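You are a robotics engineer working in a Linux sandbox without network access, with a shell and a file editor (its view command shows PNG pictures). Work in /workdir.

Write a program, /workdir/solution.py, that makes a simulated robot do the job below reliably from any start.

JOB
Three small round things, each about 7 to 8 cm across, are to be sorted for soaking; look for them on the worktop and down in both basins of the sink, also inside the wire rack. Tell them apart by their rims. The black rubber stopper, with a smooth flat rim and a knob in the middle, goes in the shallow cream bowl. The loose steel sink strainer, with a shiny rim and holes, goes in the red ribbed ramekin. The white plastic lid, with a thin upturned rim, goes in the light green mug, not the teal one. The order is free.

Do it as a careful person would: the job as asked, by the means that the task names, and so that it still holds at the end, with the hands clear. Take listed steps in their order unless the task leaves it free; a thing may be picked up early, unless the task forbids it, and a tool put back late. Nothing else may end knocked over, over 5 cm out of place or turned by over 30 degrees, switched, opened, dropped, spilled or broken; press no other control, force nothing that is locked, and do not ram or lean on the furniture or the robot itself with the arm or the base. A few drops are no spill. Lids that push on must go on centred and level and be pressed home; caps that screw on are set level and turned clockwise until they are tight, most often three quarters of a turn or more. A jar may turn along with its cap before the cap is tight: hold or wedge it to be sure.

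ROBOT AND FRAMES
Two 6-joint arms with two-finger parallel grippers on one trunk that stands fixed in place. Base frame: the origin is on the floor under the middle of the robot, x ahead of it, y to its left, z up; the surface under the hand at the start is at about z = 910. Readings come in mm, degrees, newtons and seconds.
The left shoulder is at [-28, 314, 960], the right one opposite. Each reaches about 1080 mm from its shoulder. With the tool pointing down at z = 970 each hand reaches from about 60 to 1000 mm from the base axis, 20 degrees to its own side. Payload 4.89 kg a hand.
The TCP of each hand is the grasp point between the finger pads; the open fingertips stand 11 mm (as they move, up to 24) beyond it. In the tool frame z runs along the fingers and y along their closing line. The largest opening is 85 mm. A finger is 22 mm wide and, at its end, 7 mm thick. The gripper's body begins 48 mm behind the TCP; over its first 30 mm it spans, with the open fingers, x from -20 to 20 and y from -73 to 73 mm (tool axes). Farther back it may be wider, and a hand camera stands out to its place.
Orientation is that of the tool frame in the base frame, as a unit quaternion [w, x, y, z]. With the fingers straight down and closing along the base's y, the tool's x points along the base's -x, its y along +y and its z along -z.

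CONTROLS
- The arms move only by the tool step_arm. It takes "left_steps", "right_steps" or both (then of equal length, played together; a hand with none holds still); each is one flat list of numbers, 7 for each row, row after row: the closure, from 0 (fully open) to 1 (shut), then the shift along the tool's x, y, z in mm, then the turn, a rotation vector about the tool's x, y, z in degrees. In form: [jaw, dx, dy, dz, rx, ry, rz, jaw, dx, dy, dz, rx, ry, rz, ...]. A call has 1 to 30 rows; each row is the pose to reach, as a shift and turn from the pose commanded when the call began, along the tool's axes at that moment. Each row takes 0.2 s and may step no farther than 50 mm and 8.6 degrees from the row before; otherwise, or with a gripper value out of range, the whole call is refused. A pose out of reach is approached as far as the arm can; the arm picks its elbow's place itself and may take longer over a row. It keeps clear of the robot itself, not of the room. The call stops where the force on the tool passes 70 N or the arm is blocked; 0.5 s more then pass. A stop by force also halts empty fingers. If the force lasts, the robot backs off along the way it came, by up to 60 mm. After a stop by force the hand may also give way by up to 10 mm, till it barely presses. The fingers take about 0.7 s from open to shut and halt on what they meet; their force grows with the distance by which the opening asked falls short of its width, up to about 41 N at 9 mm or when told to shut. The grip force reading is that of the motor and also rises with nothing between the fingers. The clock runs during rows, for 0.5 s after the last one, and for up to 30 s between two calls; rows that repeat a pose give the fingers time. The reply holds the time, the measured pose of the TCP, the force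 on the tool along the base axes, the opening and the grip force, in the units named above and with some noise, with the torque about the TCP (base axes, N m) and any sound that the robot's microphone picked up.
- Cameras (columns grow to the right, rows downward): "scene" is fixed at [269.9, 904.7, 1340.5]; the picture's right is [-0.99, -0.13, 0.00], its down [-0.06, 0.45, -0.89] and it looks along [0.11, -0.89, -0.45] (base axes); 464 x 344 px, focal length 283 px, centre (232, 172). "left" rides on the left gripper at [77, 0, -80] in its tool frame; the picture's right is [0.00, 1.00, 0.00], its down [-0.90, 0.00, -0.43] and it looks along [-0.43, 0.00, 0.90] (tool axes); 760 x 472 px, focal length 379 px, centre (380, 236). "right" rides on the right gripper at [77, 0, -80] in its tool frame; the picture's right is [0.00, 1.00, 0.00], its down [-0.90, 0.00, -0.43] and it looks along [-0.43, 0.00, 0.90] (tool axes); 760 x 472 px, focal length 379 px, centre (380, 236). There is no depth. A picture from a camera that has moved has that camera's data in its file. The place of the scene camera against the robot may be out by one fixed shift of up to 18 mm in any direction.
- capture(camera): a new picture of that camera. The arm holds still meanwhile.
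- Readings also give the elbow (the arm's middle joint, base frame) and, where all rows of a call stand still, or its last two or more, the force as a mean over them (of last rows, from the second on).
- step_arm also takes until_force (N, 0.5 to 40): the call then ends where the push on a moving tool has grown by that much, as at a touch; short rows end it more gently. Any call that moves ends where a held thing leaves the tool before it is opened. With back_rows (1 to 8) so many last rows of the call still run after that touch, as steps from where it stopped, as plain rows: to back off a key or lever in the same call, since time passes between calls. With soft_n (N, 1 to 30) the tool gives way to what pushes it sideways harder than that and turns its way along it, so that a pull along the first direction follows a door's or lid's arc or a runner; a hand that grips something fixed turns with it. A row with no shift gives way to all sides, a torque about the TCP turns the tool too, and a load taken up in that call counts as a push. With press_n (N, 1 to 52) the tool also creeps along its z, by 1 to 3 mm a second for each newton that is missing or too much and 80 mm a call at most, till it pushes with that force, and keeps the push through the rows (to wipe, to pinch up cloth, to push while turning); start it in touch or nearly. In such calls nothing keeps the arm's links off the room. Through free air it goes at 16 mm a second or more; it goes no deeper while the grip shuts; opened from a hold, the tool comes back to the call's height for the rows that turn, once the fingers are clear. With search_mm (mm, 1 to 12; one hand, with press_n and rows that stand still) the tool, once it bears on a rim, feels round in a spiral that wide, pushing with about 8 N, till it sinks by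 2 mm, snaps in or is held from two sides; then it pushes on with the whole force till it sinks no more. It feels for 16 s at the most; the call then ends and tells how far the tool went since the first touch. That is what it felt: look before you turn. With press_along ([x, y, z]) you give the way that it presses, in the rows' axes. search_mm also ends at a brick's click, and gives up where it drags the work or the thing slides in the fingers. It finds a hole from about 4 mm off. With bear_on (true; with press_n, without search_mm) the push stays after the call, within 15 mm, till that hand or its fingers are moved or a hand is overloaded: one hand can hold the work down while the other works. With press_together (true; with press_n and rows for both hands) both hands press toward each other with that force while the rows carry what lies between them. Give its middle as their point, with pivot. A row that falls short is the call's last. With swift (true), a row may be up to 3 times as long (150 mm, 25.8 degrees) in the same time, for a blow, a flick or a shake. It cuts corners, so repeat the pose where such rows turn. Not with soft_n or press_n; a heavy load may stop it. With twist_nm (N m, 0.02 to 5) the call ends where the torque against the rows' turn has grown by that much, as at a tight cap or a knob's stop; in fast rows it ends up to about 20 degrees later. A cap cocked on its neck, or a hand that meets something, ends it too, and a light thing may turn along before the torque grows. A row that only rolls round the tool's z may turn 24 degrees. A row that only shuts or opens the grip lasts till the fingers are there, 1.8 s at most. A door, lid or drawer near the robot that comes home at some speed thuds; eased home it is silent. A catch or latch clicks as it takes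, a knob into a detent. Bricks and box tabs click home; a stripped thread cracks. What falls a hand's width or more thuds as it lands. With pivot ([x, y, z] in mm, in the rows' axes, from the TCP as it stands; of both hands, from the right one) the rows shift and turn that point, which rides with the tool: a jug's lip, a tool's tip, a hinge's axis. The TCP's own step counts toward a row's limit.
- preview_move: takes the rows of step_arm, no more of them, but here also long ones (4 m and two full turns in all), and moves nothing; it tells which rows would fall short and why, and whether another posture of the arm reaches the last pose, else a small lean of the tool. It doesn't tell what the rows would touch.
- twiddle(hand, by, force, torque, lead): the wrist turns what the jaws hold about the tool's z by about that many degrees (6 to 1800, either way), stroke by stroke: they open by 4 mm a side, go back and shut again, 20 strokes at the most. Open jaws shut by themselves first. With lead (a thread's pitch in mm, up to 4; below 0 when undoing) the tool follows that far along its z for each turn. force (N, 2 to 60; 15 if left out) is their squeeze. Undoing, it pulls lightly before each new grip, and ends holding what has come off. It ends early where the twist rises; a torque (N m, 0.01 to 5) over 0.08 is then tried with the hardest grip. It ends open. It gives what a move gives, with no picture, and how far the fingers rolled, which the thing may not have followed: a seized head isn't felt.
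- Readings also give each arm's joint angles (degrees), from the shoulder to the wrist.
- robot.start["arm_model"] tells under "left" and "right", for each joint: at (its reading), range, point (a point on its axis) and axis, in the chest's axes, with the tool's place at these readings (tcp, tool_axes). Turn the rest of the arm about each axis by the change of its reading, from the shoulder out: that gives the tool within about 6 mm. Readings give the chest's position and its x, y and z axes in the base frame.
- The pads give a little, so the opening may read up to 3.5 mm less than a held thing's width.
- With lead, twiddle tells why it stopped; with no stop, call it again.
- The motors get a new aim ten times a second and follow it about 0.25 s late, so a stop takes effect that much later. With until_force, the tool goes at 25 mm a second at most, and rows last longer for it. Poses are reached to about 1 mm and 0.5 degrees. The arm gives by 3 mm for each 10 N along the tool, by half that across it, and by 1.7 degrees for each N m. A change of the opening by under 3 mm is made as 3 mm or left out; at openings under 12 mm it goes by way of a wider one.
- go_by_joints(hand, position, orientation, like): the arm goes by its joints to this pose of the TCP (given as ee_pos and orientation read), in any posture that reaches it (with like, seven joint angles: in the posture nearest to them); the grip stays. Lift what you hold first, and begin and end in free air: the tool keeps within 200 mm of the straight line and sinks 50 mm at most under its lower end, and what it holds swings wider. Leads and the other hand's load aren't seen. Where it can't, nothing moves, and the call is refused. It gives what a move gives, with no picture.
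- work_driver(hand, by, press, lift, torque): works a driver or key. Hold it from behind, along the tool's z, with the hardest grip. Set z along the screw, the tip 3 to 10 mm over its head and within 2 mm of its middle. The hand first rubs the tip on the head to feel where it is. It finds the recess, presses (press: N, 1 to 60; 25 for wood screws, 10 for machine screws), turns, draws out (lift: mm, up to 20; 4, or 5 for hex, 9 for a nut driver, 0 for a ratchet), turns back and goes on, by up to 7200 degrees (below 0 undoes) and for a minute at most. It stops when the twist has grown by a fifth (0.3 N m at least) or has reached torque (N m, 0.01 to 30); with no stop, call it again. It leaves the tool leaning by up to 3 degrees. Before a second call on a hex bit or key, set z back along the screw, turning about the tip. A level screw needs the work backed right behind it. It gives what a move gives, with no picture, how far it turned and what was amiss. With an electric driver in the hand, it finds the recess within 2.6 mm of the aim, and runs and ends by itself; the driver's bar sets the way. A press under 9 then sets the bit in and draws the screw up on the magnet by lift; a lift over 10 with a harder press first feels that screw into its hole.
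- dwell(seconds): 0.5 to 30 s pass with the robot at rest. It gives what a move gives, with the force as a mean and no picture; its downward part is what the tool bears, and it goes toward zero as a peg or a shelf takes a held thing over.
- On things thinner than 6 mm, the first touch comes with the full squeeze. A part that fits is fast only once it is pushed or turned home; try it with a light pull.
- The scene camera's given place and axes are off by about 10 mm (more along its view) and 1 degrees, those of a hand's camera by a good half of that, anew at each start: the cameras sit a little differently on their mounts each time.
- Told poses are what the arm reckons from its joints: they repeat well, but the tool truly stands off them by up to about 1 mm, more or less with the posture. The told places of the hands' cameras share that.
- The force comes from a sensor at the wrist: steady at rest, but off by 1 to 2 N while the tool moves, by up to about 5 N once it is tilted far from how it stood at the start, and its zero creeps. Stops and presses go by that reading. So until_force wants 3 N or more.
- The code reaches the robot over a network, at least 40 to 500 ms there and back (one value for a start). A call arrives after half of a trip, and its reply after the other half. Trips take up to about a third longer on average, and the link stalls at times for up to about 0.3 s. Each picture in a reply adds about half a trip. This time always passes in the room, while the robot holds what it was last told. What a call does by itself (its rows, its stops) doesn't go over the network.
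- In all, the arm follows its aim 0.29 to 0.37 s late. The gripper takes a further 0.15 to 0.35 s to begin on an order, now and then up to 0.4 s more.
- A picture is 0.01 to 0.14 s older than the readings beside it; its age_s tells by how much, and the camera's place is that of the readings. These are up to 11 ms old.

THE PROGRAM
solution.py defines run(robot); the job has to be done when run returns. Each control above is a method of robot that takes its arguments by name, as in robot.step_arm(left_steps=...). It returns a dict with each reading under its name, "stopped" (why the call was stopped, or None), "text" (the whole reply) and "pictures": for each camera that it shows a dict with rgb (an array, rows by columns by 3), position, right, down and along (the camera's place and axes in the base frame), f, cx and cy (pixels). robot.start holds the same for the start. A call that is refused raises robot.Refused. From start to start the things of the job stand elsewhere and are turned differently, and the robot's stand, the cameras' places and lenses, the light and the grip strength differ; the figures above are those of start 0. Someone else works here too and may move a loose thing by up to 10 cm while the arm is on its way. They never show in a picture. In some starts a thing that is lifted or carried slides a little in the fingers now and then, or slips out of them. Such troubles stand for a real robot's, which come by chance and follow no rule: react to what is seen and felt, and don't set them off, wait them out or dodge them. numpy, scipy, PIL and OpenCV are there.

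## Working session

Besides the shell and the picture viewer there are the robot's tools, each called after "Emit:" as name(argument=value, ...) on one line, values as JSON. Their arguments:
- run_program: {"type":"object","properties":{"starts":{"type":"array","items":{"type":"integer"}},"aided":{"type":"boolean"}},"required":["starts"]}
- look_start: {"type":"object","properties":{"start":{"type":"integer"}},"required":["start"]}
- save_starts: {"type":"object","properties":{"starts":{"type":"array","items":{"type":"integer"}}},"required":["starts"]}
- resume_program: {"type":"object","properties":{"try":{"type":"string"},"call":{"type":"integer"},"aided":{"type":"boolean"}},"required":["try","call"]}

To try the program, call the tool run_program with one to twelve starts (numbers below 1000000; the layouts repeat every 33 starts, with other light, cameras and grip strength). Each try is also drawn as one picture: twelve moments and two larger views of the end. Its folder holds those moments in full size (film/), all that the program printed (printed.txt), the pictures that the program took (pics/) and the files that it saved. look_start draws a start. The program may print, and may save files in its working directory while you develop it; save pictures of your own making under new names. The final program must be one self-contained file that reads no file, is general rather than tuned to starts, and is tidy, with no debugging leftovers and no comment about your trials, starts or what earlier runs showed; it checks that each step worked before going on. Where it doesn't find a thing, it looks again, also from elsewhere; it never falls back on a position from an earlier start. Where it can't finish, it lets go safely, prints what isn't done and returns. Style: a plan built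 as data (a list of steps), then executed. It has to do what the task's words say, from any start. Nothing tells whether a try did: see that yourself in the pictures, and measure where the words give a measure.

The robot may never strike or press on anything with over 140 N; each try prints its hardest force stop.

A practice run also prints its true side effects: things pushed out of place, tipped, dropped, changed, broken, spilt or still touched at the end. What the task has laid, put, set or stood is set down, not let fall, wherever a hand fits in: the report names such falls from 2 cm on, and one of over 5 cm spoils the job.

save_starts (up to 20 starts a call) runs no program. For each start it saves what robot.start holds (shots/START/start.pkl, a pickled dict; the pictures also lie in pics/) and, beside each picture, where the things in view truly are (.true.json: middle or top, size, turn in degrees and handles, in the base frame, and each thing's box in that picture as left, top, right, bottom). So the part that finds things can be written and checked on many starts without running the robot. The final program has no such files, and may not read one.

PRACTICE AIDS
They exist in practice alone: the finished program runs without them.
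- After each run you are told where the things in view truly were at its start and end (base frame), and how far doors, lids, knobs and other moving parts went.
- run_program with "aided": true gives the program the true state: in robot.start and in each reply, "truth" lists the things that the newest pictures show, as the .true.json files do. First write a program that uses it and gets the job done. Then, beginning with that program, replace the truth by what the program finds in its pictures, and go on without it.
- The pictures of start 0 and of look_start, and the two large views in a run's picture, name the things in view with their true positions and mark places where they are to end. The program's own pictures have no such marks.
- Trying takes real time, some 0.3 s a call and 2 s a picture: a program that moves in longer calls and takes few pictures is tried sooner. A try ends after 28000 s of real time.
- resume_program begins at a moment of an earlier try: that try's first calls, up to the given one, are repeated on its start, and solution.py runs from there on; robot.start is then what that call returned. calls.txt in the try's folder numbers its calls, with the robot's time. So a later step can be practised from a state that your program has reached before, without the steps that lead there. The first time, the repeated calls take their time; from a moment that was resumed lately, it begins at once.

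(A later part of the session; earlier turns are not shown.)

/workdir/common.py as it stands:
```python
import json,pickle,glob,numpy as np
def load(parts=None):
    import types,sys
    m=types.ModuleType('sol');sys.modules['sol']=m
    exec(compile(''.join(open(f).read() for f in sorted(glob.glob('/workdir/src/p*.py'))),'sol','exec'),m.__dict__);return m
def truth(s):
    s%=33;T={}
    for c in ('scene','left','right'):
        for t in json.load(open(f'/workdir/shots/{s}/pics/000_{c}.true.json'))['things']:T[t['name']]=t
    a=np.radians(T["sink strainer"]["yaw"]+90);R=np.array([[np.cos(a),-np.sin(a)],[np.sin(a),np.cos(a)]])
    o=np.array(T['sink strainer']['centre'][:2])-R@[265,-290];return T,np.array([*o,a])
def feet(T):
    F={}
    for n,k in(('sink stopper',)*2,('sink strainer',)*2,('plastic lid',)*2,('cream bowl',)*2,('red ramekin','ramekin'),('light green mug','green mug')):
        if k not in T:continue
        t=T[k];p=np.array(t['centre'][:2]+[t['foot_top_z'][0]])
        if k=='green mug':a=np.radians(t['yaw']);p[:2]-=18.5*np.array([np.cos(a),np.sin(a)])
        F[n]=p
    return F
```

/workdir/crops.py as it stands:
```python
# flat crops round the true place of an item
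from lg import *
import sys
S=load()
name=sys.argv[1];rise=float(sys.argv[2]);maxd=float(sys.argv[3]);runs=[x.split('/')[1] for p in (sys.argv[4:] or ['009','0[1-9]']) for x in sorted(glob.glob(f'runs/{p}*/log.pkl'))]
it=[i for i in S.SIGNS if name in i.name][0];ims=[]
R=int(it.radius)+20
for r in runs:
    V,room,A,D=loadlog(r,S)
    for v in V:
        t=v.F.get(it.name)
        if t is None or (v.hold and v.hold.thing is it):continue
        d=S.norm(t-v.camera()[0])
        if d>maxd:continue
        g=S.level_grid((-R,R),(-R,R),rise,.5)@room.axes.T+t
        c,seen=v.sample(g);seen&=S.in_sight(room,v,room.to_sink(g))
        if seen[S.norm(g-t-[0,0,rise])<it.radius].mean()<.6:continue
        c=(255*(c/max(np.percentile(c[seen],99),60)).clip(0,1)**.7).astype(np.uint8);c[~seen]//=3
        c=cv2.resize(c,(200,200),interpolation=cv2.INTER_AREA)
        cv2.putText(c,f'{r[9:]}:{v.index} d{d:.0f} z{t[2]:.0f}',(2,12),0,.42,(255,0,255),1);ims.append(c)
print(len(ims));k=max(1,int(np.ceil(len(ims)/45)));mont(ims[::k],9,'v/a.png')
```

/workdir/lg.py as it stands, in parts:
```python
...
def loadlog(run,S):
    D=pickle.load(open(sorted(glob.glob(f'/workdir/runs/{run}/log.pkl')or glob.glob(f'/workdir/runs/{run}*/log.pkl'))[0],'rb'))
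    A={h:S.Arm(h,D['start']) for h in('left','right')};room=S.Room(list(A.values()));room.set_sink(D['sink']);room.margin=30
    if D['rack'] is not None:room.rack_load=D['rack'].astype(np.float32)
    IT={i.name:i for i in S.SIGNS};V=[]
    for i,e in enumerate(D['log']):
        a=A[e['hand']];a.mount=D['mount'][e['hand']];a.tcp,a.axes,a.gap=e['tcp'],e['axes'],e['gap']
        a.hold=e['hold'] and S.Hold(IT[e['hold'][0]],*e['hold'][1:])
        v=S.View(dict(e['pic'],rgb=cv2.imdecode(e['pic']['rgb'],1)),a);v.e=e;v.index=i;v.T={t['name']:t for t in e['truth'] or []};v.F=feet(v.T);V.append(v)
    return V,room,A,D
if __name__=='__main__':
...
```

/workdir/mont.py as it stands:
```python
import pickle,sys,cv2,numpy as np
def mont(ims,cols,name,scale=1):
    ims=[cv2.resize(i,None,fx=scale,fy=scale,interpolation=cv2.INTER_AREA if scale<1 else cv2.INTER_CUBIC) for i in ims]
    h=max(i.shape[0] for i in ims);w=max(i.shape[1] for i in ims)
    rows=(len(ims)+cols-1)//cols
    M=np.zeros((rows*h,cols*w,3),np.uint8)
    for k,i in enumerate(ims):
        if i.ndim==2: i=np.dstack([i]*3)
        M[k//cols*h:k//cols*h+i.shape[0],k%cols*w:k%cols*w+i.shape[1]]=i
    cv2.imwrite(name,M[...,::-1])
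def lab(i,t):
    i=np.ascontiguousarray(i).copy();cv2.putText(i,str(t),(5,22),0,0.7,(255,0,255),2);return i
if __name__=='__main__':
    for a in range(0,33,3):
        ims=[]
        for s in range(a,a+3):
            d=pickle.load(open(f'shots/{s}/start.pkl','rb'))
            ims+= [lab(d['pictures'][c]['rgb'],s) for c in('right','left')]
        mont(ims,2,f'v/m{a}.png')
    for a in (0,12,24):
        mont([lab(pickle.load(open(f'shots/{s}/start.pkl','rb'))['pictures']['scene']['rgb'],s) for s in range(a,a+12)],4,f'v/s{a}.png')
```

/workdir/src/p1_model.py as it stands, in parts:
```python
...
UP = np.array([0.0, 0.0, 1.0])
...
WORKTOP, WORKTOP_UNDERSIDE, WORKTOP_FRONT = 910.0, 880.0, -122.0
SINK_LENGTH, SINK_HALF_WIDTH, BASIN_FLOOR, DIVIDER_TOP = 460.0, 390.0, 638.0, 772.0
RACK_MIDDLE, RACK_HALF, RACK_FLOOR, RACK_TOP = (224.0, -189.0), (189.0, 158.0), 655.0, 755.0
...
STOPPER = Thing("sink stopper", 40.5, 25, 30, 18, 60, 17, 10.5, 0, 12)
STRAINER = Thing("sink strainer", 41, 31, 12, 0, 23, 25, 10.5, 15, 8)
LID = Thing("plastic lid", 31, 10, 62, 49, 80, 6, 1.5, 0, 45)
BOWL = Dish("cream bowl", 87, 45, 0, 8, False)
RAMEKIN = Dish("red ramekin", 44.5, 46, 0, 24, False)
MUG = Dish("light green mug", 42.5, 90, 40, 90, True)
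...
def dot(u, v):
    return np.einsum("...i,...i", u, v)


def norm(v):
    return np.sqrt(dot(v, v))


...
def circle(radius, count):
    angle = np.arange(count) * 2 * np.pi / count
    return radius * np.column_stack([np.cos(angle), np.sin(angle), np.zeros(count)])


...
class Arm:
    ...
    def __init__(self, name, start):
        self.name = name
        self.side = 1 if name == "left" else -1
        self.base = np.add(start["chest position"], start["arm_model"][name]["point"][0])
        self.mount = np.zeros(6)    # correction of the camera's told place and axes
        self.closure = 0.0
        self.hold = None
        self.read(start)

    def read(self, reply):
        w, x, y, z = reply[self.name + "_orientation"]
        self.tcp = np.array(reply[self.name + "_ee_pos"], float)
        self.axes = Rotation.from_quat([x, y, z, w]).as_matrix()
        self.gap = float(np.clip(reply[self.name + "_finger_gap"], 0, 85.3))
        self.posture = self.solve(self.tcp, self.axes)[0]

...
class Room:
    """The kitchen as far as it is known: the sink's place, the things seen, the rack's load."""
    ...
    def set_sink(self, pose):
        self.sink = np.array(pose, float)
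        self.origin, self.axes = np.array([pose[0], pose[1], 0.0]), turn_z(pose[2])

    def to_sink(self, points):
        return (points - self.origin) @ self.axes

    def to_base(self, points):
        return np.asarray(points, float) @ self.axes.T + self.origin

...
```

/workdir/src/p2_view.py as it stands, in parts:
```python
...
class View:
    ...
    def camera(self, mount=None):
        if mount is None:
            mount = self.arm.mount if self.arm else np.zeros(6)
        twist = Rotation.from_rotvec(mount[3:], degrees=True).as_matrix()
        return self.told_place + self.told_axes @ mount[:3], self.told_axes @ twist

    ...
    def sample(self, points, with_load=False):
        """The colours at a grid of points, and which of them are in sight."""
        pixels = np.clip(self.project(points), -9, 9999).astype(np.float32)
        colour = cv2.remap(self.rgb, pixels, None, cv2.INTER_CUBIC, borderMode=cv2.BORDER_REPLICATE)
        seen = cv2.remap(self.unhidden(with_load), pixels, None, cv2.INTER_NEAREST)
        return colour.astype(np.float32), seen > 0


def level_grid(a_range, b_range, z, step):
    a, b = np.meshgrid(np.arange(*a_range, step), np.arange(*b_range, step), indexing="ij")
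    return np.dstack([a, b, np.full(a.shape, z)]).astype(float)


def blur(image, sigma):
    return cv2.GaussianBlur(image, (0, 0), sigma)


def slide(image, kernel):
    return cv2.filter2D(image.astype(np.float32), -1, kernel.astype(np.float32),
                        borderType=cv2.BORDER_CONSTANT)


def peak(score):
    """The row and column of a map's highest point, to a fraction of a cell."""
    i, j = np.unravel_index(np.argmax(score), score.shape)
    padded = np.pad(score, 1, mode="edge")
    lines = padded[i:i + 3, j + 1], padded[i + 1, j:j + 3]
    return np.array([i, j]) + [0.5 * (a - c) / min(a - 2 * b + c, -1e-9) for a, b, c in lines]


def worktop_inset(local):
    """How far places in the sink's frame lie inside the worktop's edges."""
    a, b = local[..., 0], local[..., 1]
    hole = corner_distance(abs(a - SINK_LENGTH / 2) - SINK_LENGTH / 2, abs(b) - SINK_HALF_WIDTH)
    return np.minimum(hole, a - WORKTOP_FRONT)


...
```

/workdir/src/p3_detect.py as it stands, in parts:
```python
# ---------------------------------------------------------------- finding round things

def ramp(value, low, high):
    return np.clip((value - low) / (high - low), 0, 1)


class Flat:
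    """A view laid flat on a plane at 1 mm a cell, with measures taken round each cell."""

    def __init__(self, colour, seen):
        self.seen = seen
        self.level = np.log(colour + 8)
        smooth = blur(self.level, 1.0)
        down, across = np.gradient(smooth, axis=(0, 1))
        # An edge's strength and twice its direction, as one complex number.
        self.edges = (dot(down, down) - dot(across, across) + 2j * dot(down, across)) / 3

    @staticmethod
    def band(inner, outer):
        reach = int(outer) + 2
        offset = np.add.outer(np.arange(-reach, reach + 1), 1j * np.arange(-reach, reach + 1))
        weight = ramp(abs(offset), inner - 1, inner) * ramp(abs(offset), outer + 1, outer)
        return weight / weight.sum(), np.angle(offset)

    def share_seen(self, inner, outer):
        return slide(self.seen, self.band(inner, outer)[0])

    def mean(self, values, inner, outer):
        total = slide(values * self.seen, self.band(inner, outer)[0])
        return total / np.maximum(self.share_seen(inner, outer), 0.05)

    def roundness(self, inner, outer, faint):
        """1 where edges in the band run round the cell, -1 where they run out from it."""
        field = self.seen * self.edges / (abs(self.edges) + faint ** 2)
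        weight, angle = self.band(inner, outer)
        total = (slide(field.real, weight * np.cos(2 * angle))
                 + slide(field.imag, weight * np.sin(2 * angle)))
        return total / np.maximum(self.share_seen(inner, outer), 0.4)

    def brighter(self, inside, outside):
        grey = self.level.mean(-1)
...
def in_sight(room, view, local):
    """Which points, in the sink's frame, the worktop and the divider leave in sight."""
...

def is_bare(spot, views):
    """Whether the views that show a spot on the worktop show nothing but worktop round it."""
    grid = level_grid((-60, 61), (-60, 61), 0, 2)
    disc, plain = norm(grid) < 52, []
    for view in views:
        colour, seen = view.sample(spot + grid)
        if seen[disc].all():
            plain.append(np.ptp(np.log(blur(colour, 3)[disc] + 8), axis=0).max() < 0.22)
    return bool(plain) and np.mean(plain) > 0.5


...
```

View /workdir/v/a.png

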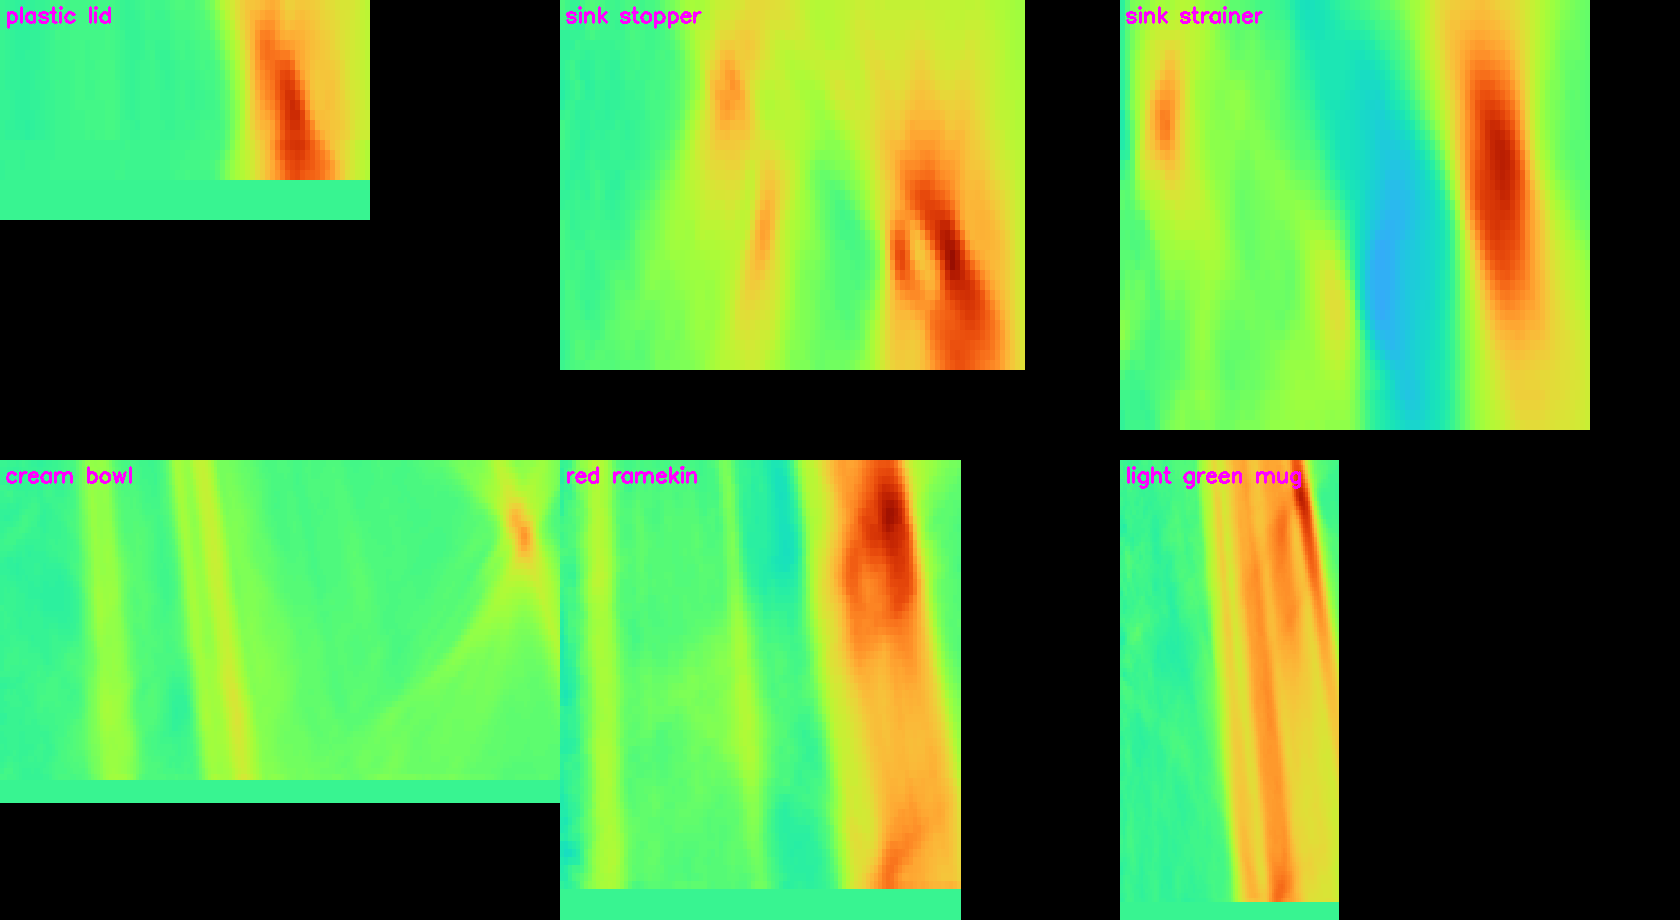

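```bash
cd /workdir && cat > wh.py <<'E'
from lg import *
import sys
np.set_printoptions(precision=2,suppress=True,linewidth=200)
S=load()
for s in range(33):
    T,_=truth(s)
    if s<3 or 0:print({k:T[k].get('size') for k in ('cream bowl','ramekin','green mug','plastic lid','sink stopper','sink strainer') if k in T})
Z={}
for s in range(33):
    T,sk=truth(s);r=S.Room([]);r.set_sink(sk)
    for k,p in feet(T).items():Z.setdefault(k,[]).append(r.to_sink(p))
for k in Z:print(k,len(Z[k]),np.min(Z[k],0),np.max(Z[k],0))
runs=[x.split('/')[1] for p in (sys.argv[1:] or ['009','0[1-9]']) for x in sorted(glob.glob(f'runs/{p}*/log.pkl'))]
for r in runs:
    V,room,A,D=loadlog(r,S);print(r)
    loc=S.level_grid((-110,400),(-1000,350),910,8)
    for h in('right','left'):
        o=[]
        for v in V:
            if v.arm.name!=h:continue
            c,seen=v.sample(room.to_base(loc));seen&=(S.worktop_inset(loc)>10)&(S.norm(room.to_base(loc)-v.camera()[0])<750)
            if seen.sum()>200:o.append(np.median(c[seen],0).astype(int).tolist())
        print(' ',h,o[:14])
E
python3 wh.py
```

```text
{'cream bowl': [176.0, 173.0, 45.0], 'ramekin': [90.0, 88.0, 46.0], 'green mug': [124.0, 85.0, 90.0], 'plastic lid': [62.0, 62.0, 10.0], 'sink stopper': [81.0, 81.0, 25.0], 'sink strainer': [82.0, 78.0, 31.0]}
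{'cream bowl': [176.0, 173.0, 45.0], 'ramekin': [90.0, 88.0, 46.0], 'green mug': [124.0, 85.0, 90.0], 'plastic lid': [62.0, 62.0, 10.0], 'sink stopper': [81.0, 81.0, 25.0], 'sink strainer': [82.0, 78.0, 31.0]}
{'cream bowl': [176.0, 173.0, 45.0], 'ramekin': [90.0, 88.0, 46.0], 'green mug': [124.0, 85.0, 90.0], 'plastic lid': [62.0, 62.0, 10.0], 'sink stopper': [81.0, 81.0, 25.0], 'sink strainer': [82.0, 78.0, 31.0]}
sink stopper 33 [ 75.  64. 638.] [386. 319. 638.]
sink strainer 33 [ 265. -290.  655.] [ 265. -290.  655.]
plastic lid 33 [ -94.  -837.3  910. ] [ 181. -231.  910.]
cream bowl 33 [ -29. -750.  910.] [ 354. -451.  910.]
red ramekin 33 [  -86. -1004.   910.] [  82. -589.  910.]
light green mug 33 [  29.47 -944.95  910.  ] [ 498.58 -557.43  910.  ]
009_start0
  right [[180, 197, 194], [197, 214, 210], [195, 213, 209], [214, 235, 234], [189, 208, 209], [159, 180, 177], [171, 191, 189], [172, 192, 189], [193, 212, 212], [204, 224, 225], [190, 209, 210], [215, 236, 237], [172, 191, 187], [191, 210, 211]]
  left [[225, 251, 253], [193, 217, 228], [225, 251, 253], [229, 253, 254]]
010_start13
  right [[194, 202, 199], [203, 211, 208], [199, 206, 203], [199, 208, 204], [212, 220, 218], [182, 197, 197], [204, 218, 221], [215, 230, 233]]
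  left [[205, 209, 225], [203, 208, 224], [190, 193, 207], [198, 204, 221], [204, 212, 234], [182, 197, 209], [199, 207, 225], [197, 205, 223], [197, 203, 220], [191, 199, 218], [213, 215, 230]]
010_start14
  right [[181, 183, 177], [170, 172, 165], [183, 186, 179], [185, 189, 185], [175, 179, 174], [155, 159, 153], [165, 168, 161], [163, 166, 158], [170, 175, 171], [172, 177, 175], [178, 181, 178], [180, 183, 176], [182, 185, 176], [189, 193, 189]]
  left [[206, 205, 199], [173, 172, 168], [195, 193, 188], [193, 193, 189], [182, 179, 176]]
010_start29
  right [[157, 165, 160], [180, 189, 183], [159, 167, 161], [152, 160, 156], [167, 177, 175], [141, 151, 145], [151, 160, 155], [165, 173, 164], [149, 156, 151], [156, 166, 163], [173, 187, 189], [151, 161, 157], [152, 159, 151], [166, 179, 181]]
  left [[223, 232, 230], [197, 205, 204], [208, 216, 216], [210, 219, 219], [208, 217, 216]]
010_start3
  right [[226, 242, 246], [240, 252, 253], [224, 240, 245], [217, 233, 239], [205, 218, 221], [190, 196, 193], [199, 205, 203], [191, 201, 203], [211, 227, 229], [211, 222, 223], [196, 203, 201], [206, 223, 228], [232, 250, 251], [218, 235, 244]]
  left [[214, 230, 243], [208, 224, 235], [207, 223, 237], [194, 209, 222], [210, 200, 172]]
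```

```bash
cd /workdir && python3 crops.py stopper 6 520 && cp v/a.png v/c.png && python3 crops.py lid 7 520
```

```text
35
40
```

View /workdir/v/c.png

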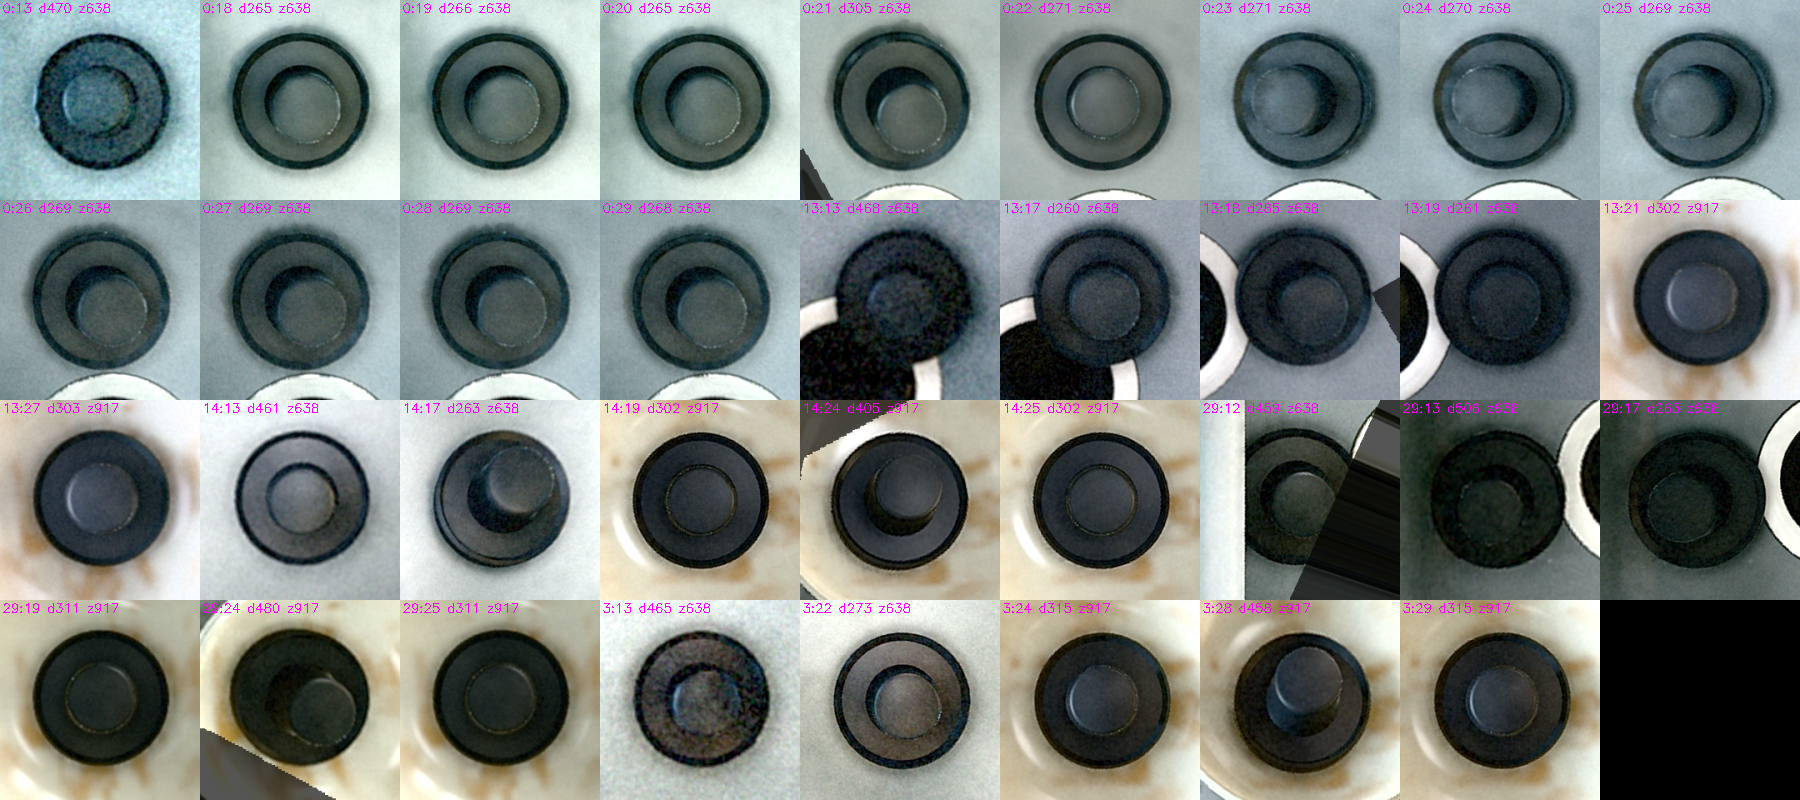

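View /workdir/v/a.png

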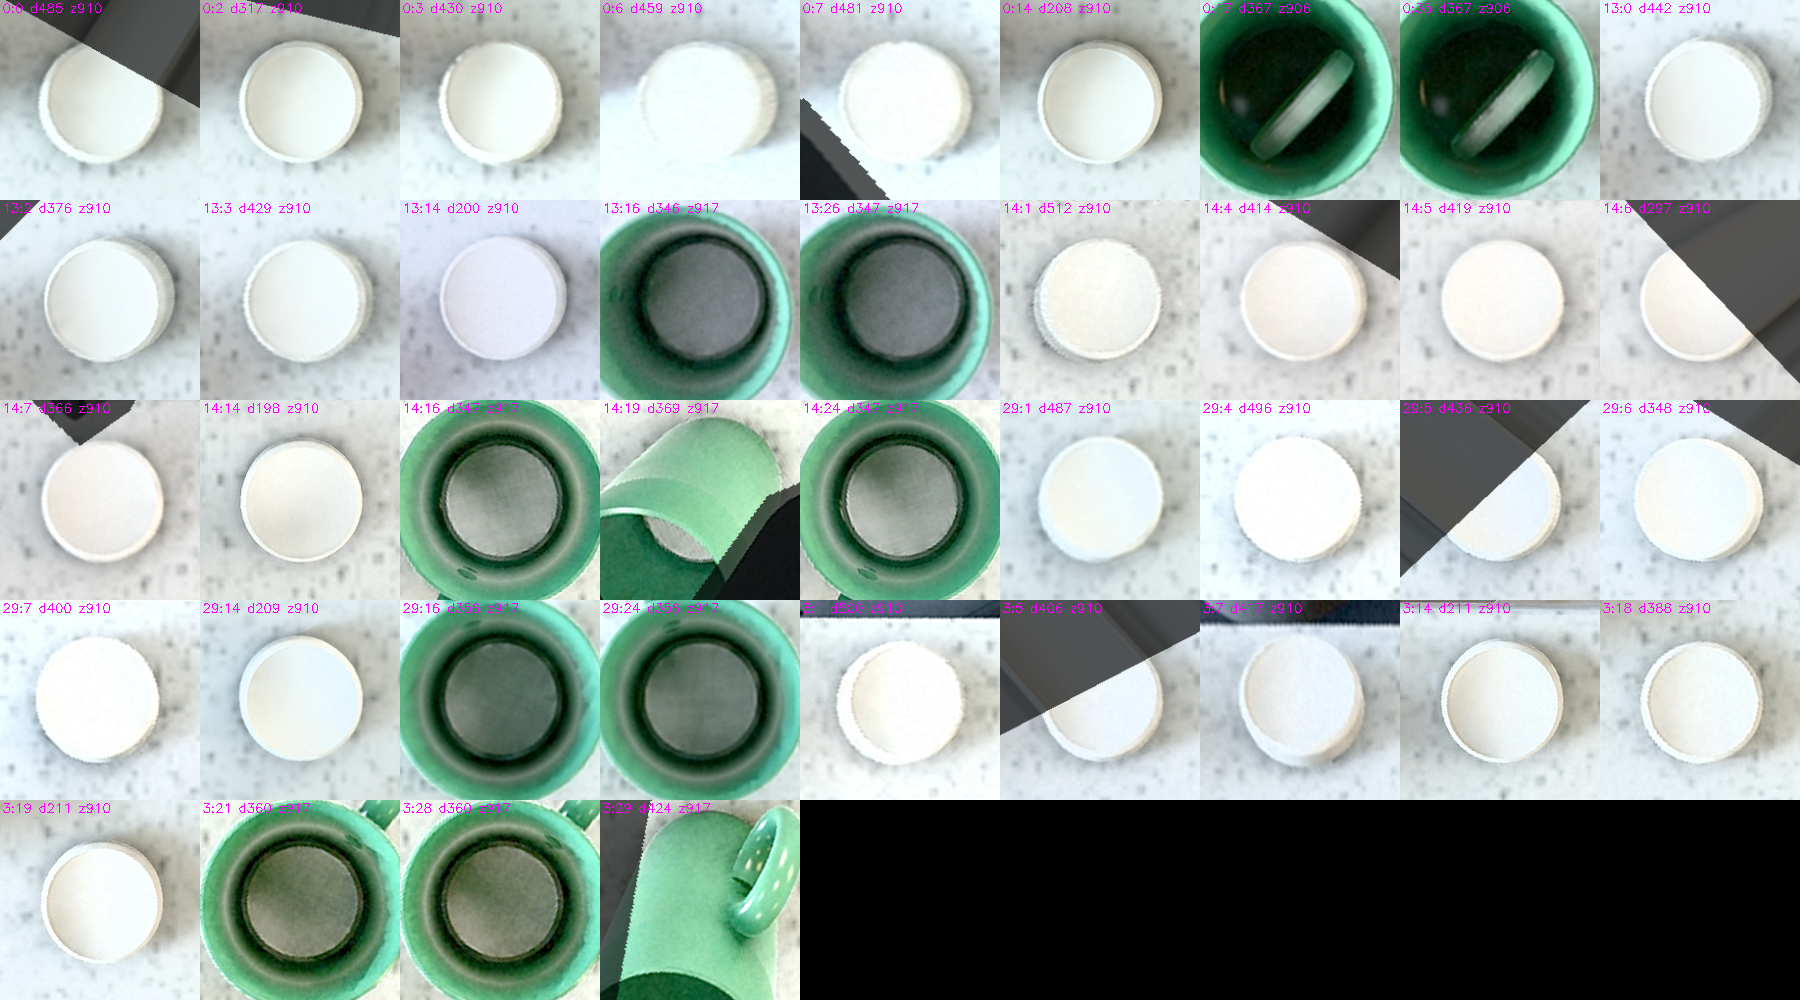

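```bash
cd /workdir && cat > pr.py <<'E'
# precision of rim-finding variants near the true place
from lg import *
import sys
S=load();np.set_printoptions(precision=2,suppress=True,linewidth=200)
runs=[x.split('/')[1] for p in (sys.argv[1:] or ['009','0[1-9]']) for x in sorted(glob.glob(f'runs/{p}*/log.pkl'))]
L=[loadlog(r,S) for r in runs]
G={S.LID:[(31,7,.008),(31,5,.008)],S.STOPPER:[(41,6,.02),(41,5,.02)],S.STRAINER:[(40,23,.03),(40.5,22,.03)],S.BOWL:[(89,40,.008),(88,42,.008)],S.RAMEKIN:[(43,46,.02),(44,45,.02)],S.MUG:[(41.5,89,.015)]}
for it in G:
  for r0,z0,faint in G[it]:
    res={}
    for V,room,A,D in L:
        for v in V:
            t=v.F.get(it.name)
            if t is None or (v.hold and v.hold.thing is it):continue
            d=S.norm(t-v.camera()[0])
            if d>520 or isinstance(it,S.Thing) and t[2]>913:continue
            R=int(r0)+20;g=S.level_grid((-R,R+1),(-R,R+1),z0,1)+t;c,seen=v.sample(g);seen&=S.in_sight(room,v,room.to_sink(g))
            rr=S.norm(g-t-[0,0,z0])
            if seen[abs(rr-r0)<1].mean()<.6:continue
            lv=S.blur(np.log(c+8),.8);dn,ac=np.gradient(lv,axis=(0,1));E=(S.dot(dn,dn)-S.dot(ac,ac)+2j*S.dot(dn,ac))/3
            for nm,F in (('sat',E/(abs(E)+faint**2)),('b2',E/(S.blur(abs(E),2)+faint**2)),('b3',E/(S.blur(abs(E),3.5)+faint**2)),('mix',E/(abs(E)/2+S.blur(abs(E),3)+faint**2))):
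                for w in(0.5,1.5):
                    wt,an=S.Flat.band(r0-w,r0+w);F=F*seen;m=S.slide(F.real,wt*np.cos(2*an))+S.slide(F.imag,wt*np.sin(2*an))
                    m=m[R-12:R+13,R-12:R+13];res.setdefault((nm,w),[]).append((d,S.norm(S.peak(m)-12),m.max()))
    print(it.name,r0,z0)
    for k,x in res.items():
        x=np.array(x);n=x[:,0]<360
        print('  ',k,'near',n.sum(),np.percentile(x[n,1],[50,90,100]),'far',np.percentile(x[~n,1],[50,90,100]),'score',np.percentile(x[:,2],[0,10,50]))
E
python3 pr.py
```

```text
plastic lid 31 7
   ('sat', 0.5) near 8 [0.97 1.44 2.02] far [ 1.16  3.97 17.68] score [0.52 0.7  0.91]
   ('sat', 1.5) near 8 [0.87 1.29 1.79] far [ 1.66  4.34 17.68] score [0.49 0.63 0.79]
   ('b2', 0.5) near 8 [0.89 1.59 2.73] far [ 1.21  3.78 15.34] score [0.59 1.12 1.52]
   ('b2', 1.5) near 8 [0.9  1.5  1.54] far [ 1.47  4.29 16.09] score [0.52 0.87 1.15]
   ('b3', 0.5) near 8 [0.89 1.59 2.69] far [ 1.22  5.09 15.39] score [0.68 1.44 2.18]
   ('b3', 1.5) near 8 [0.89 1.46 1.49] far [ 1.51  5.61 16.14] score [0.62 1.09 1.6 ]
   ('mix', 0.5) near 8 [0.87 1.63 2.62] far [ 1.15  3.76 15.42] score [0.36 0.65 0.85]
   ('mix', 1.5) near 8 [0.83 1.48 1.59] far [ 1.49  4.18 16.28] score [0.32 0.52 0.68]
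plastic lid 31 5
   ('sat', 0.5) near 8 [1.36 2.82 3.75] far [ 1.66  5.66 17.68] score [0.52 0.71 0.92]
   ('sat', 1.5) near 8 [1.33 2.28 3.22] far [ 1.56  5.51 17.68] score [0.49 0.64 0.82]
   ('b2', 0.5) near 8 [1.18 2.25 4.24] far [ 1.77  5.2  15.44] score [0.59 1.13 1.48]
   ('b2', 1.5) near 8 [1.27 2.1  3.19] far [ 1.6   5.05 16.25] score [0.53 0.87 1.12]
   ('b3', 0.5) near 8 [1.18 2.23 4.21] far [ 1.28  6.   15.47] score [0.68 1.45 2.15]
   ('b3', 1.5) near 8 [1.27 2.08 3.12] far [ 1.61  6.22 16.29] score [0.62 1.1  1.59]
   ('mix', 0.5) near 8 [1.18 2.18 4.14] far [ 1.76  5.2  15.54] score [0.35 0.66 0.85]
   ('mix', 1.5) near 8 [1.24 2.06 3.18] far [ 1.62  4.99 16.79] score [0.32 0.53 0.67]
sink stopper 41 6
   ('sat', 0.5) near 18 [1.03 3.7  6.04] far [1.75 2.75 3.  ] score [0.42 0.84 0.91]
   ('sat', 1.5) near 18 [1.07 2.4  5.18] far [1.64 2.72 3.08] score [0.39 0.76 0.85]
   ('b2', 0.5) near 18 [0.96 2.14 2.48] far [1.63 2.99 3.64] score [0.76 1.36 1.57]
   ('b2', 1.5) near 18 [1.05 2.17 2.48] far [1.62 3.22 3.83] score [0.51 1.03 1.16]
   ('b3', 0.5) near 18 [0.97 2.16 2.48] far [1.65 2.98 3.59] score [1.05 1.86 2.19]
   ('b3', 1.5) near 18 [1.04 2.22 2.47] far [1.64 3.11 3.68] score [0.69 1.37 1.61]
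   ('mix', 0.5) near 18 [0.97 2.15 2.51] far [1.63 3.06 3.7 ] score [0.4  0.79 0.89]
   ('mix', 1.5) near 18 [1.05 2.23 2.49] far [1.63 3.65 4.65] score [0.29 0.63 0.7 ]
sink stopper 41 5
   ('sat', 0.5) near 18 [1.41 2.85 5.41] far [1.68 3.21 3.51] score [0.42 0.84 0.9 ]
   ('sat', 1.5) near 18 [1.92 3.53 5.37] far [1.67 2.99 3.06] score [0.38 0.75 0.83]
   ('b2', 0.5) near 18 [1.33 2.15 2.96] far [1.67 2.89 3.53] score [0.79 1.37 1.52]
   ('b2', 1.5) near 18 [1.28 2.23 2.63] far [1.69 3.03 3.63] score [0.52 1.03 1.15]
   ('b3', 0.5) near 18 [1.46 2.19 2.95] far [1.69 2.89 3.52] score [1.08 1.86 2.16]
   ('b3', 1.5) near 18 [1.31 2.22 2.63] far [1.7  2.94 3.49] score [0.7  1.37 1.59]
   ('mix', 0.5) near 18 [1.21 2.13 2.9 ] far [1.68 2.95 3.58] score [0.41 0.79 0.86]
   ('mix', 1.5) near 18 [1.25 2.25 2.62] far [1.69 3.11 3.74] score [0.29 0.62 0.7 ]
sink strainer 40 23
   ('sat', 0.5) near 9 [1.05 3.07 3.22] far [1.47 2.65 3.27] score [0.62 0.73 0.8 ]
   ('sat', 1.5) near 9 [1.61 2.66 3.32] far [1.26 2.22 2.82] score [0.57 0.67 0.74]
   ('b2', 0.5) near 9 [1.21 2.5  3.  ] far [1.55 2.87 3.45] score [0.83 0.97 1.12]
   ('b2', 1.5) near 9 [1.44 2.6  2.93] far [1.21 2.72 3.14] score [0.66 0.8  0.9 ]
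   ('b3', 0.5) near 9 [1.24 2.48 2.84] far [1.64 2.83 3.53] score [0.96 1.08 1.26]
   ('b3', 1.5) near 9 [1.41 2.56 2.73] far [1.36 2.37 3.76] score [0.77 0.89 1.02]
   ('mix', 0.5) near 9 [1.2  2.51 2.95] far [1.55 2.82 3.41] score [0.48 0.56 0.64]
   ('mix', 1.5) near 9 [1.38 2.55 2.84] far [1.22 2.35 3.65] score [0.39 0.47 0.53]
sink strainer 40.5 22
   ('sat', 0.5) near 9 [1.07 2.76 3.23] far [1.54 2.65 4.03] score [0.64 0.73 0.79]
   ('sat', 1.5) near 9 [1.19 2.62 3.23] far [1.37 2.83 3.34] score [0.56 0.65 0.73]
   ('b2', 0.5) near 9 [1.14 2.73 3.17] far [1.44 2.75 4.02] score [0.85 0.96 1.1 ]
   ('b2', 1.5) near 9 [1.39 2.67 2.98] far [1.65 2.96 3.54] score [0.65 0.77 0.88]
   ('b3', 0.5) near 9 [1.24 2.54 3.04] far [1.45 2.74 4.03] score [0.91 1.13 1.27]
   ('b3', 1.5) near 9 [1.53 2.65 2.74] far [1.76 2.89 3.96] score [0.76 0.86 1.  ]
   ('mix', 0.5) near 9 [1.13 2.7  3.12] far [1.56 2.73 4.01] score [0.48 0.56 0.63]
   ('mix', 1.5) near 9 [1.24 2.62 2.84] far [1.55 2.83 3.87] score [0.39 0.45 0.52]
cream bowl 89 40
   ('sat', 0.5) near 10 [1.45 2.55 3.41] far [1.34 3.44 6.72] score [0.5  0.68 0.82]
   ('sat', 1.5) near 10 [1.11 2.45 3.55] far [1.62 3.42 6.53] score [0.47 0.63 0.76]
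   ('b2', 0.5) near 10 [1.95 2.94 3.76] far [1.26 3.73 7.61] score [0.68 1.05 1.28]
   ('b2', 1.5) near 10 [1.3  2.62 3.66] far [1.43 3.68 7.3 ] score [0.57 0.86 1.01]
   ('b3', 0.5) near 10 [1.83 2.93 3.76] far [1.21 3.08 7.64] score [0.83 1.45 1.85]
   ('b3', 1.5) near 10 [1.06 2.64 3.66] far [1.42 3.67 7.41] score [0.68 1.18 1.43]
   ('mix', 0.5) near 10 [1.72 2.88 3.73] far [1.25 3.65 7.2 ] score [0.42 0.64 0.73]
   ('mix', 1.5) near 10 [1.1  2.63 3.66] far [1.36 3.65 7.19] score [0.36 0.51 0.62]
cream bowl 88 42
   ('sat', 0.5) near 10 [0.89 2.54 3.58] far [1.72 3.01 4.08] score [0.51 0.69 0.83]
   ('sat', 1.5) near 10 [1.03 2.56 3.86] far [1.42 3.03 4.03] score [0.48 0.65 0.79]
   ('b2', 0.5) near 10 [1.36 3.08 4.53] far [2.23 3.77 4.71] score [0.71 1.07 1.26]
   ('b2', 1.5) near 10 [1.1  2.79 3.96] far [1.75 3.44 4.51] score [0.58 0.86 1.02]
   ('b3', 0.5) near 10 [1.38 3.1  4.51] far [2.23 3.75 4.71] score [0.88 1.43 1.81]
   ('b3', 1.5) near 10 [1.31 2.79 3.96] far [1.81 3.46 4.48] score [0.7  1.18 1.41]
   ('mix', 0.5) near 10 [1.28 3.01 4.42] far [2.08 3.67 4.64] score [0.44 0.62 0.73]
   ('mix', 1.5) near 10 [1.06 2.79 4.  ] far [1.74 3.44 4.42] score [0.37 0.52 0.63]
red ramekin 43 46
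   ('sat', 0.5) near 16 [2.36 3.15 3.34] far [2.45 4.28 7.42] score [0.54 0.62 0.89]
   ('sat', 1.5) near 16 [1.85 2.38 2.45] far [2.66 3.64 7.15] score [0.51 0.6  0.86]
   ('b2', 0.5) near 16 [2.62 3.6  3.93] far [2.25 4.33 4.59] score [0.82 0.9  1.11]
   ('b2', 1.5) near 16 [2.67 3.37 3.63] far [2.63 4.36 6.77] score [0.71 0.79 0.95]
   ('b3', 0.5) near 16 [2.95 3.67 3.95] far [2.37 4.34 4.79] score [1.07 1.13 1.33]
   ('b3', 1.5) near 16 [2.67 3.76 3.86] far [2.63 4.67 5.96] score [0.9  0.95 1.09]
   ('mix', 0.5) near 16 [2.91 3.51 3.66] far [2.26 4.81 7.09] score [0.48 0.52 0.64]
   ('mix', 1.5) near 16 [2.4  3.43 3.64] far [2.64 4.53 6.74] score [0.42 0.47 0.55]
red ramekin 44 45
   ('sat', 0.5) near 16 [1.93 2.52 2.66] far [2.43 3.84 5.81] score [0.55 0.61 0.88]
   ('sat', 1.5) near 16 [1.24 2.88 3.24] far [2.4  3.74 4.03] score [0.51 0.59 0.85]
   ('b2', 0.5) near 16 [1.49 2.52 2.87] far [1.98 3.58 4.24] score [0.75 0.97 1.14]
   ('b2', 1.5) near 16 [1.25 2.93 3.44] far [2.28 3.97 4.34] score [0.65 0.77 0.97]
   ('b3', 0.5) near 16 [1.52 2.55 2.92] far [2.06 3.63 4.33] score [0.95 1.01 1.33]
   ('b3', 1.5) near 16 [1.94 3.3  3.38] far [2.33 3.99 4.39] score [0.83 0.88 1.04]
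   ('mix', 0.5) near 16 [1.45 2.83 3.97] far [1.96 3.57 4.18] score [0.44 0.54 0.62]
   ('mix', 1.5) near 16 [1.31 2.86 3.47] far [2.35 3.8  4.27] score [0.4  0.46 0.56]
light green mug 41.5 89
   ('sat', 0.5) near 10 [1.13 2.56 2.97] far [1.21 2.44 3.81] score [0.5  0.6  0.94]
   ('sat', 1.5) near 10 [1.12 2.33 2.37] far [0.89 1.94 3.7 ] score [0.48 0.59 0.91]
   ('b2', 0.5) near 10 [1.16 2.43 2.51] far [1.52 2.87 3.94] score [0.79 0.96 1.35]
   ('b2', 1.5) near 10 [0.95 2.28 2.34] far [1.36 2.59 3.76] score [0.62 0.73 1.14]
   ('b3', 0.5) near 10 [1.04 2.46 2.52] far [1.5  2.91 3.85] score [1.11 1.46 1.91]
   ('b3', 1.5) near 10 [0.96 2.52 2.75] far [1.4  2.83 3.73] score [0.92 1.05 1.52]
   ('mix', 0.5) near 10 [1.   2.41 2.53] far [1.49 2.8  3.89] score [0.47 0.53 0.79]
   ('mix', 1.5) near 10 [0.92 2.42 2.63] far [1.35 2.63 3.69] score [0.35 0.43 0.68]
```

```bash
cd /workdir && python3 - <<'E'
s=open('src/p3_detect.py').read()
tail=s[s.index('def is_bare'):]
new='''# ---------------------------------------------------------------- finding round things

def ramp(value, low, high):
    return np.clip((value - low) / (high - low), 0, 1)


def in_sight(room, view, local):
    """Which points, in the sink's frame, are near enough and not hidden by the worktop."""
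    eye = room.to_sink(view.camera()[0])
    seen = norm(local - eye) < 750
    if local[..., 2].max() < WORKTOP:
        for z in (WORKTOP, WORKTOP_UNDERSIDE):
            if eye[2] > z:
                share = (z - local[..., 2:]) / (eye[2] - local[..., 2:])
                a, b, _ = np.moveaxis(local + share * (eye - local), -1, 0)
                seen &= (a > 0) & (a < SINK_LENGTH) & (abs(b) < SINK_HALF_WIDTH)
    return seen


def levels(view, room, local):
    """The log of the colours at a grid of points, with the worktop's as zero; and which are seen."""
    colour, seen = view.sample(room.to_base(local))
    return np.log((colour + 8) / (view.arm.white + 8)), seen & in_sight(room, view, local)


def edges(level):
    """The strength and twice the direction of the edge at each cell, as one complex number."""
    down, across = np.gradient(blur(level, 0.8), axis=(0, 1))
    return (dot(down, down) - dot(across, across) + 2j * dot(down, across)) / 3


class Place:
    """What a view shows in level rings round a place where a round thing may stand."""

    def __init__(self, view, room, foot):
        self.view, self.room, self.foot = view, room, foot

    def rings(self, inner, outer, z, count=96):
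        radii = np.arange(inner, outer + 0.5)[:, None, None]
        return levels(self.view, self.room, self.room.to_sink(self.foot) + radii * circle(1, count) + z * UP)

    def shades(self, inner, outer, z):
        level, seen = self.rings(inner, outer, z)
        return level[seen] if seen.any() else np.full((1, 3), np.nan)

    def grey(self, inner, outer, z, percent=50):
        return np.percentile(self.shades(inner, outer, z).mean(1), percent)

    def tint(self, weights, inner, outer, z, percent=50):
        return np.percentile(self.shades(inner, outer, z) @ weights, percent)

    def edge_band(self, inner, outer, z):
        level, seen = self.rings(inner - 2, outer + 2, z, int(np.pi * (inner + outer)))
        return edges(level)[2:-2][seen[2:-2]]

    def roundness(self, inner, outer, z, faint):
        """1 where edges in a band run round the place, -1 where they run out from it."""
        edge = self.edge_band(inner, outer, z)
        return np.sum(edge.real / (abs(edge) + faint ** 2)) / max(len(edge), 1)

    def roughness(self, inner, outer, z, percent):
        return np.percentile(np.sqrt(abs(np.append(self.edge_band(inner, outer, z), 0))), percent)

    def spokes(self, count, inner, outer, z):
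        """How much of the shading round a band repeats so many times."""
        level, seen = self.rings(inner, outer, z, 8 * count)
        grey = level.mean(-1)
        detail = np.clip(grey - ndimage.uniform_filter1d(grey, 8, mode="wrap"), -0.2, 0.2) * seen
        waves = (detail * np.exp(0.25j * np.pi * np.arange(8 * count))).reshape(len(grey), 8, -1)
        return abs(waves.sum((0, 2))).sum() / (abs(detail).sum() + 0.01 * seen.size)


def is_lid(place):
    return 1


def is_stopper(place):
    return 1


def is_strainer(place):
    return 1


def is_bowl(place):
    return 1


def is_ramekin(place):
    return 1


def is_mug(place):
    return 1


@dataclass(frozen=True)
class Sign:
    """How an item is known: by a round rim, and by a test of what lies within it."""
    radius: float
    rise: float
    faint: float       # edges weaker than this hardly count
    test: object


SIGNS = {LID: Sign(31, 7, 0.008, is_lid), STOPPER: Sign(41, 6, 0.02, is_stopper),
         STRAINER: Sign(40, 23, 0.03, is_strainer), BOWL: Sign(88, 42, 0.008, is_bowl),
         RAMEKIN: Sign(44, 45, 0.02, is_ramekin), MUG: Sign(41.5, 89, 0.015, is_mug)}
ZONES = {WORKTOP: ((WORKTOP_FRONT, 600), (-1250, 700)),
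         BASIN_FLOOR: ((40, SINK_LENGTH - 40), (40, SINK_HALF_WIDTH - 40)),
         RACK_FLOOR: ((40, SINK_LENGTH - 40), (40 - SINK_HALF_WIDTH, -40))}
SURE = 0.25


def visible_part(view, room, floor, a_range, b_range):
    """The ranges cut down to what the view shows of a floor; None if it shows none of it."""
    local = level_grid(a_range, b_range, floor + 20, 10)
    seen = view.sample(room.to_base(local))[1] & in_sight(room, view, local)
    places = local[seen & ((worktop_inset(local) > 0) == (floor == WORKTOP))]
    return [(column.min() - 10, column.max() + 10) for column in places.T[:2]] if len(places) else None


def rims(sign, view, room, floor, a_range, b_range, count=12):
    """The places on a floor that best show a rim of the sign's size, each with its score."""
    pad = int(sign.radius) + 3
    local = level_grid(*np.add([a_range, b_range], [-pad, pad]), floor + sign.rise, 1)
    level, seen = levels(view, room, local)
    edge = edges(level)
    edge *= seen / (abs(edge) / 2 + blur(abs(edge), 3) + sign.faint ** 2)
    offset = np.add.outer(np.arange(-pad, pad + 1), 1j * np.arange(-pad, pad + 1))
    ring = ramp(abs(abs(offset) - sign.radius), 2, 1)
    ring = ring / ring.sum() * np.exp(2j * np.angle(offset))
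    fit = (slide(edge.real, ring.real) + slide(edge.imag, ring.imag))[pad:-pad, pad:-pad]
    for _ in range(count):
        score, cell = fit.max(), peak(fit)
        if score < 0.15:
            return
        foot = np.array([a_range[0] + cell[0], b_range[0] + cell[1], floor])
        cv2.circle(fit, (round(cell[1]), round(cell[0])), 12, 0, -1)
        if (worktop_inset(foot) > 0) == (floor == WORKTOP):
            yield score, room.to_base(foot)


def sightings(item, view, room, near=None, within=0):
    """Places where a view may show the item, with their scores; with near, only round that place."""
    for floor, ranges in ZONES.items():
        if near is not None:
            ranges = [(max(low, round(middle - within)), min(high, round(middle + within)))
                      for (low, high), middle in zip(ranges, room.to_sink(near))]
        if any(low >= high for low, high in ranges) or (isinstance(item, Dish) and floor < WORKTOP):
            continue
        ranges = visible_part(view, room, floor, *ranges)
        for score, foot in rims(SIGNS[item], view, room, floor, *ranges) if ranges else []:
            yield score * np.nan_to_num(SIGNS[item].test(Place(view, room, foot))), foot


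def detect(item, view, room, near=None, within=0):
    return max(sightings(item, view, room, near, within), key=lambda found: found[0], default=(0, None))


def worktop_colour(views, room):
    local = level_grid((WORKTOP_FRONT + 15, 400), (-1000, -400), WORKTOP, 5)
    samples = [view.sample(room.to_base(local)) for view in views]
    return np.median(np.vstack([colour[seen] for colour, seen in samples]), 0)


'''
open('src/p3_detect.py','w').write(new+tail)
s=open('src/p1_model.py').read()
s=s.replace("""        self.closure = 0.0
""","""        self.white = np.full(3, 200, np.float32)    # the worktop's colour in this camera
        self.closure = 0.0
""")
open('src/p1_model.py','w').write(s)
s=open('lg.py').read()
s=s.replace("    return V,room,A,D","    for h in A:A[h].white=S.worktop_colour([v for v in V if v.arm.name==h and 'calibrate' in v.e['stack']],room)\n    return V,room,A,D")
open('lg.py','w').write(s)
E
cat > cand.py <<'E'
# all rim candidates in the logged views, labelled; cached per run
from lg import *
import sys,time,os
from multiprocessing import Pool
S=load();cv2.setNumThreads(1)
def kind(v):return [s for s in v.e['stack'] if s not in('look_at','g','take_views','<genexpr>','spot','look_again')][0]
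def one(r):
    f=f'cache/{r}.pkl'
    if os.path.exists(f):return pickle.load(open(f,'rb'))
    V,room,A,D=loadlog(r,S);out=[]
    for v in V:
        if not v.T:continue
        for it in S.SIGNS:
            if v.hold and v.hold.thing is it:continue
            t=v.F.get(it.name);indish=t is not None and isinstance(it,S.Thing) and (t[2]>913 or 900<t[2]<908)
            vis=0
            if t is not None and not indish:
                ring=t+S.circle(it.radius,24)+[0,0,S.SIGNS[it].rise];vis=(v.sample(ring[None])[1]&S.in_sight(room,v,room.to_sink(ring[None]))).mean()
            C=[]
            for floor,rg in S.ZONES.items():
                if isinstance(it,S.Dish) and floor<910:continue
                rg=S.visible_part(v,room,floor,*rg)
                if rg:C+=list(S.rims(S.SIGNS[it],v,room,floor,*rg))
            lab_=[0 if t is None else 2 if indish and S.norm((p-t)[:2])<45 else 1 if S.norm(p-t)<12 else 0 for s,p in C]
            out.append(dict(run=r,i=v.index,item=it.name,C=C,lab=lab_,vis=vis,t=t,dist=None if t is None else S.norm(t-v.camera()[0]),kind=kind(v)))
    pickle.dump(out,open(f,'wb'));return out
def allruns(pre=None):return [x.split('/')[1] for p in (pre or ['009','0[1-9]']) for x in sorted(glob.glob(f'runs/{p}*/log.pkl'))]
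if __name__=='__main__':
    os.makedirs('cache',exist_ok=True);t=time.time();R=sum(Pool(2).map(one,allruns(sys.argv[1:]),1),[]);print(time.time()-t,len(R))
    for it in S.SIGNS:
        X=[x for x in R if x['item']==it.name];G=[x for x in X if x['vis']>.75]
        print(it.name,'cands',sum(len(x['C']) for x in X),'visible',len(G),'missed',[(x['run'][9:],x['i'],round(x['dist']),round(x['vis'],1)) for x in G if 1 not in x['lab']])
E
python3 cand.py
```

```text
215.53723096847534 890
plastic lid cands 2223 visible 27 missed []
sink stopper cands 2071 visible 31 missed [('0', 9, 647, np.float64(1.0)), ('29', 9, 614, np.float64(1.0)), ('29', 10, 576, np.float64(1.0)), ('29', 11, 525, np.float64(1.0))]
sink strainer cands 1988 visible 48 missed []
cream bowl cands 510 visible 37 missed []
red ramekin cands 791 visible 27 missed []
light green mug cands 802 visible 28 missed []
```

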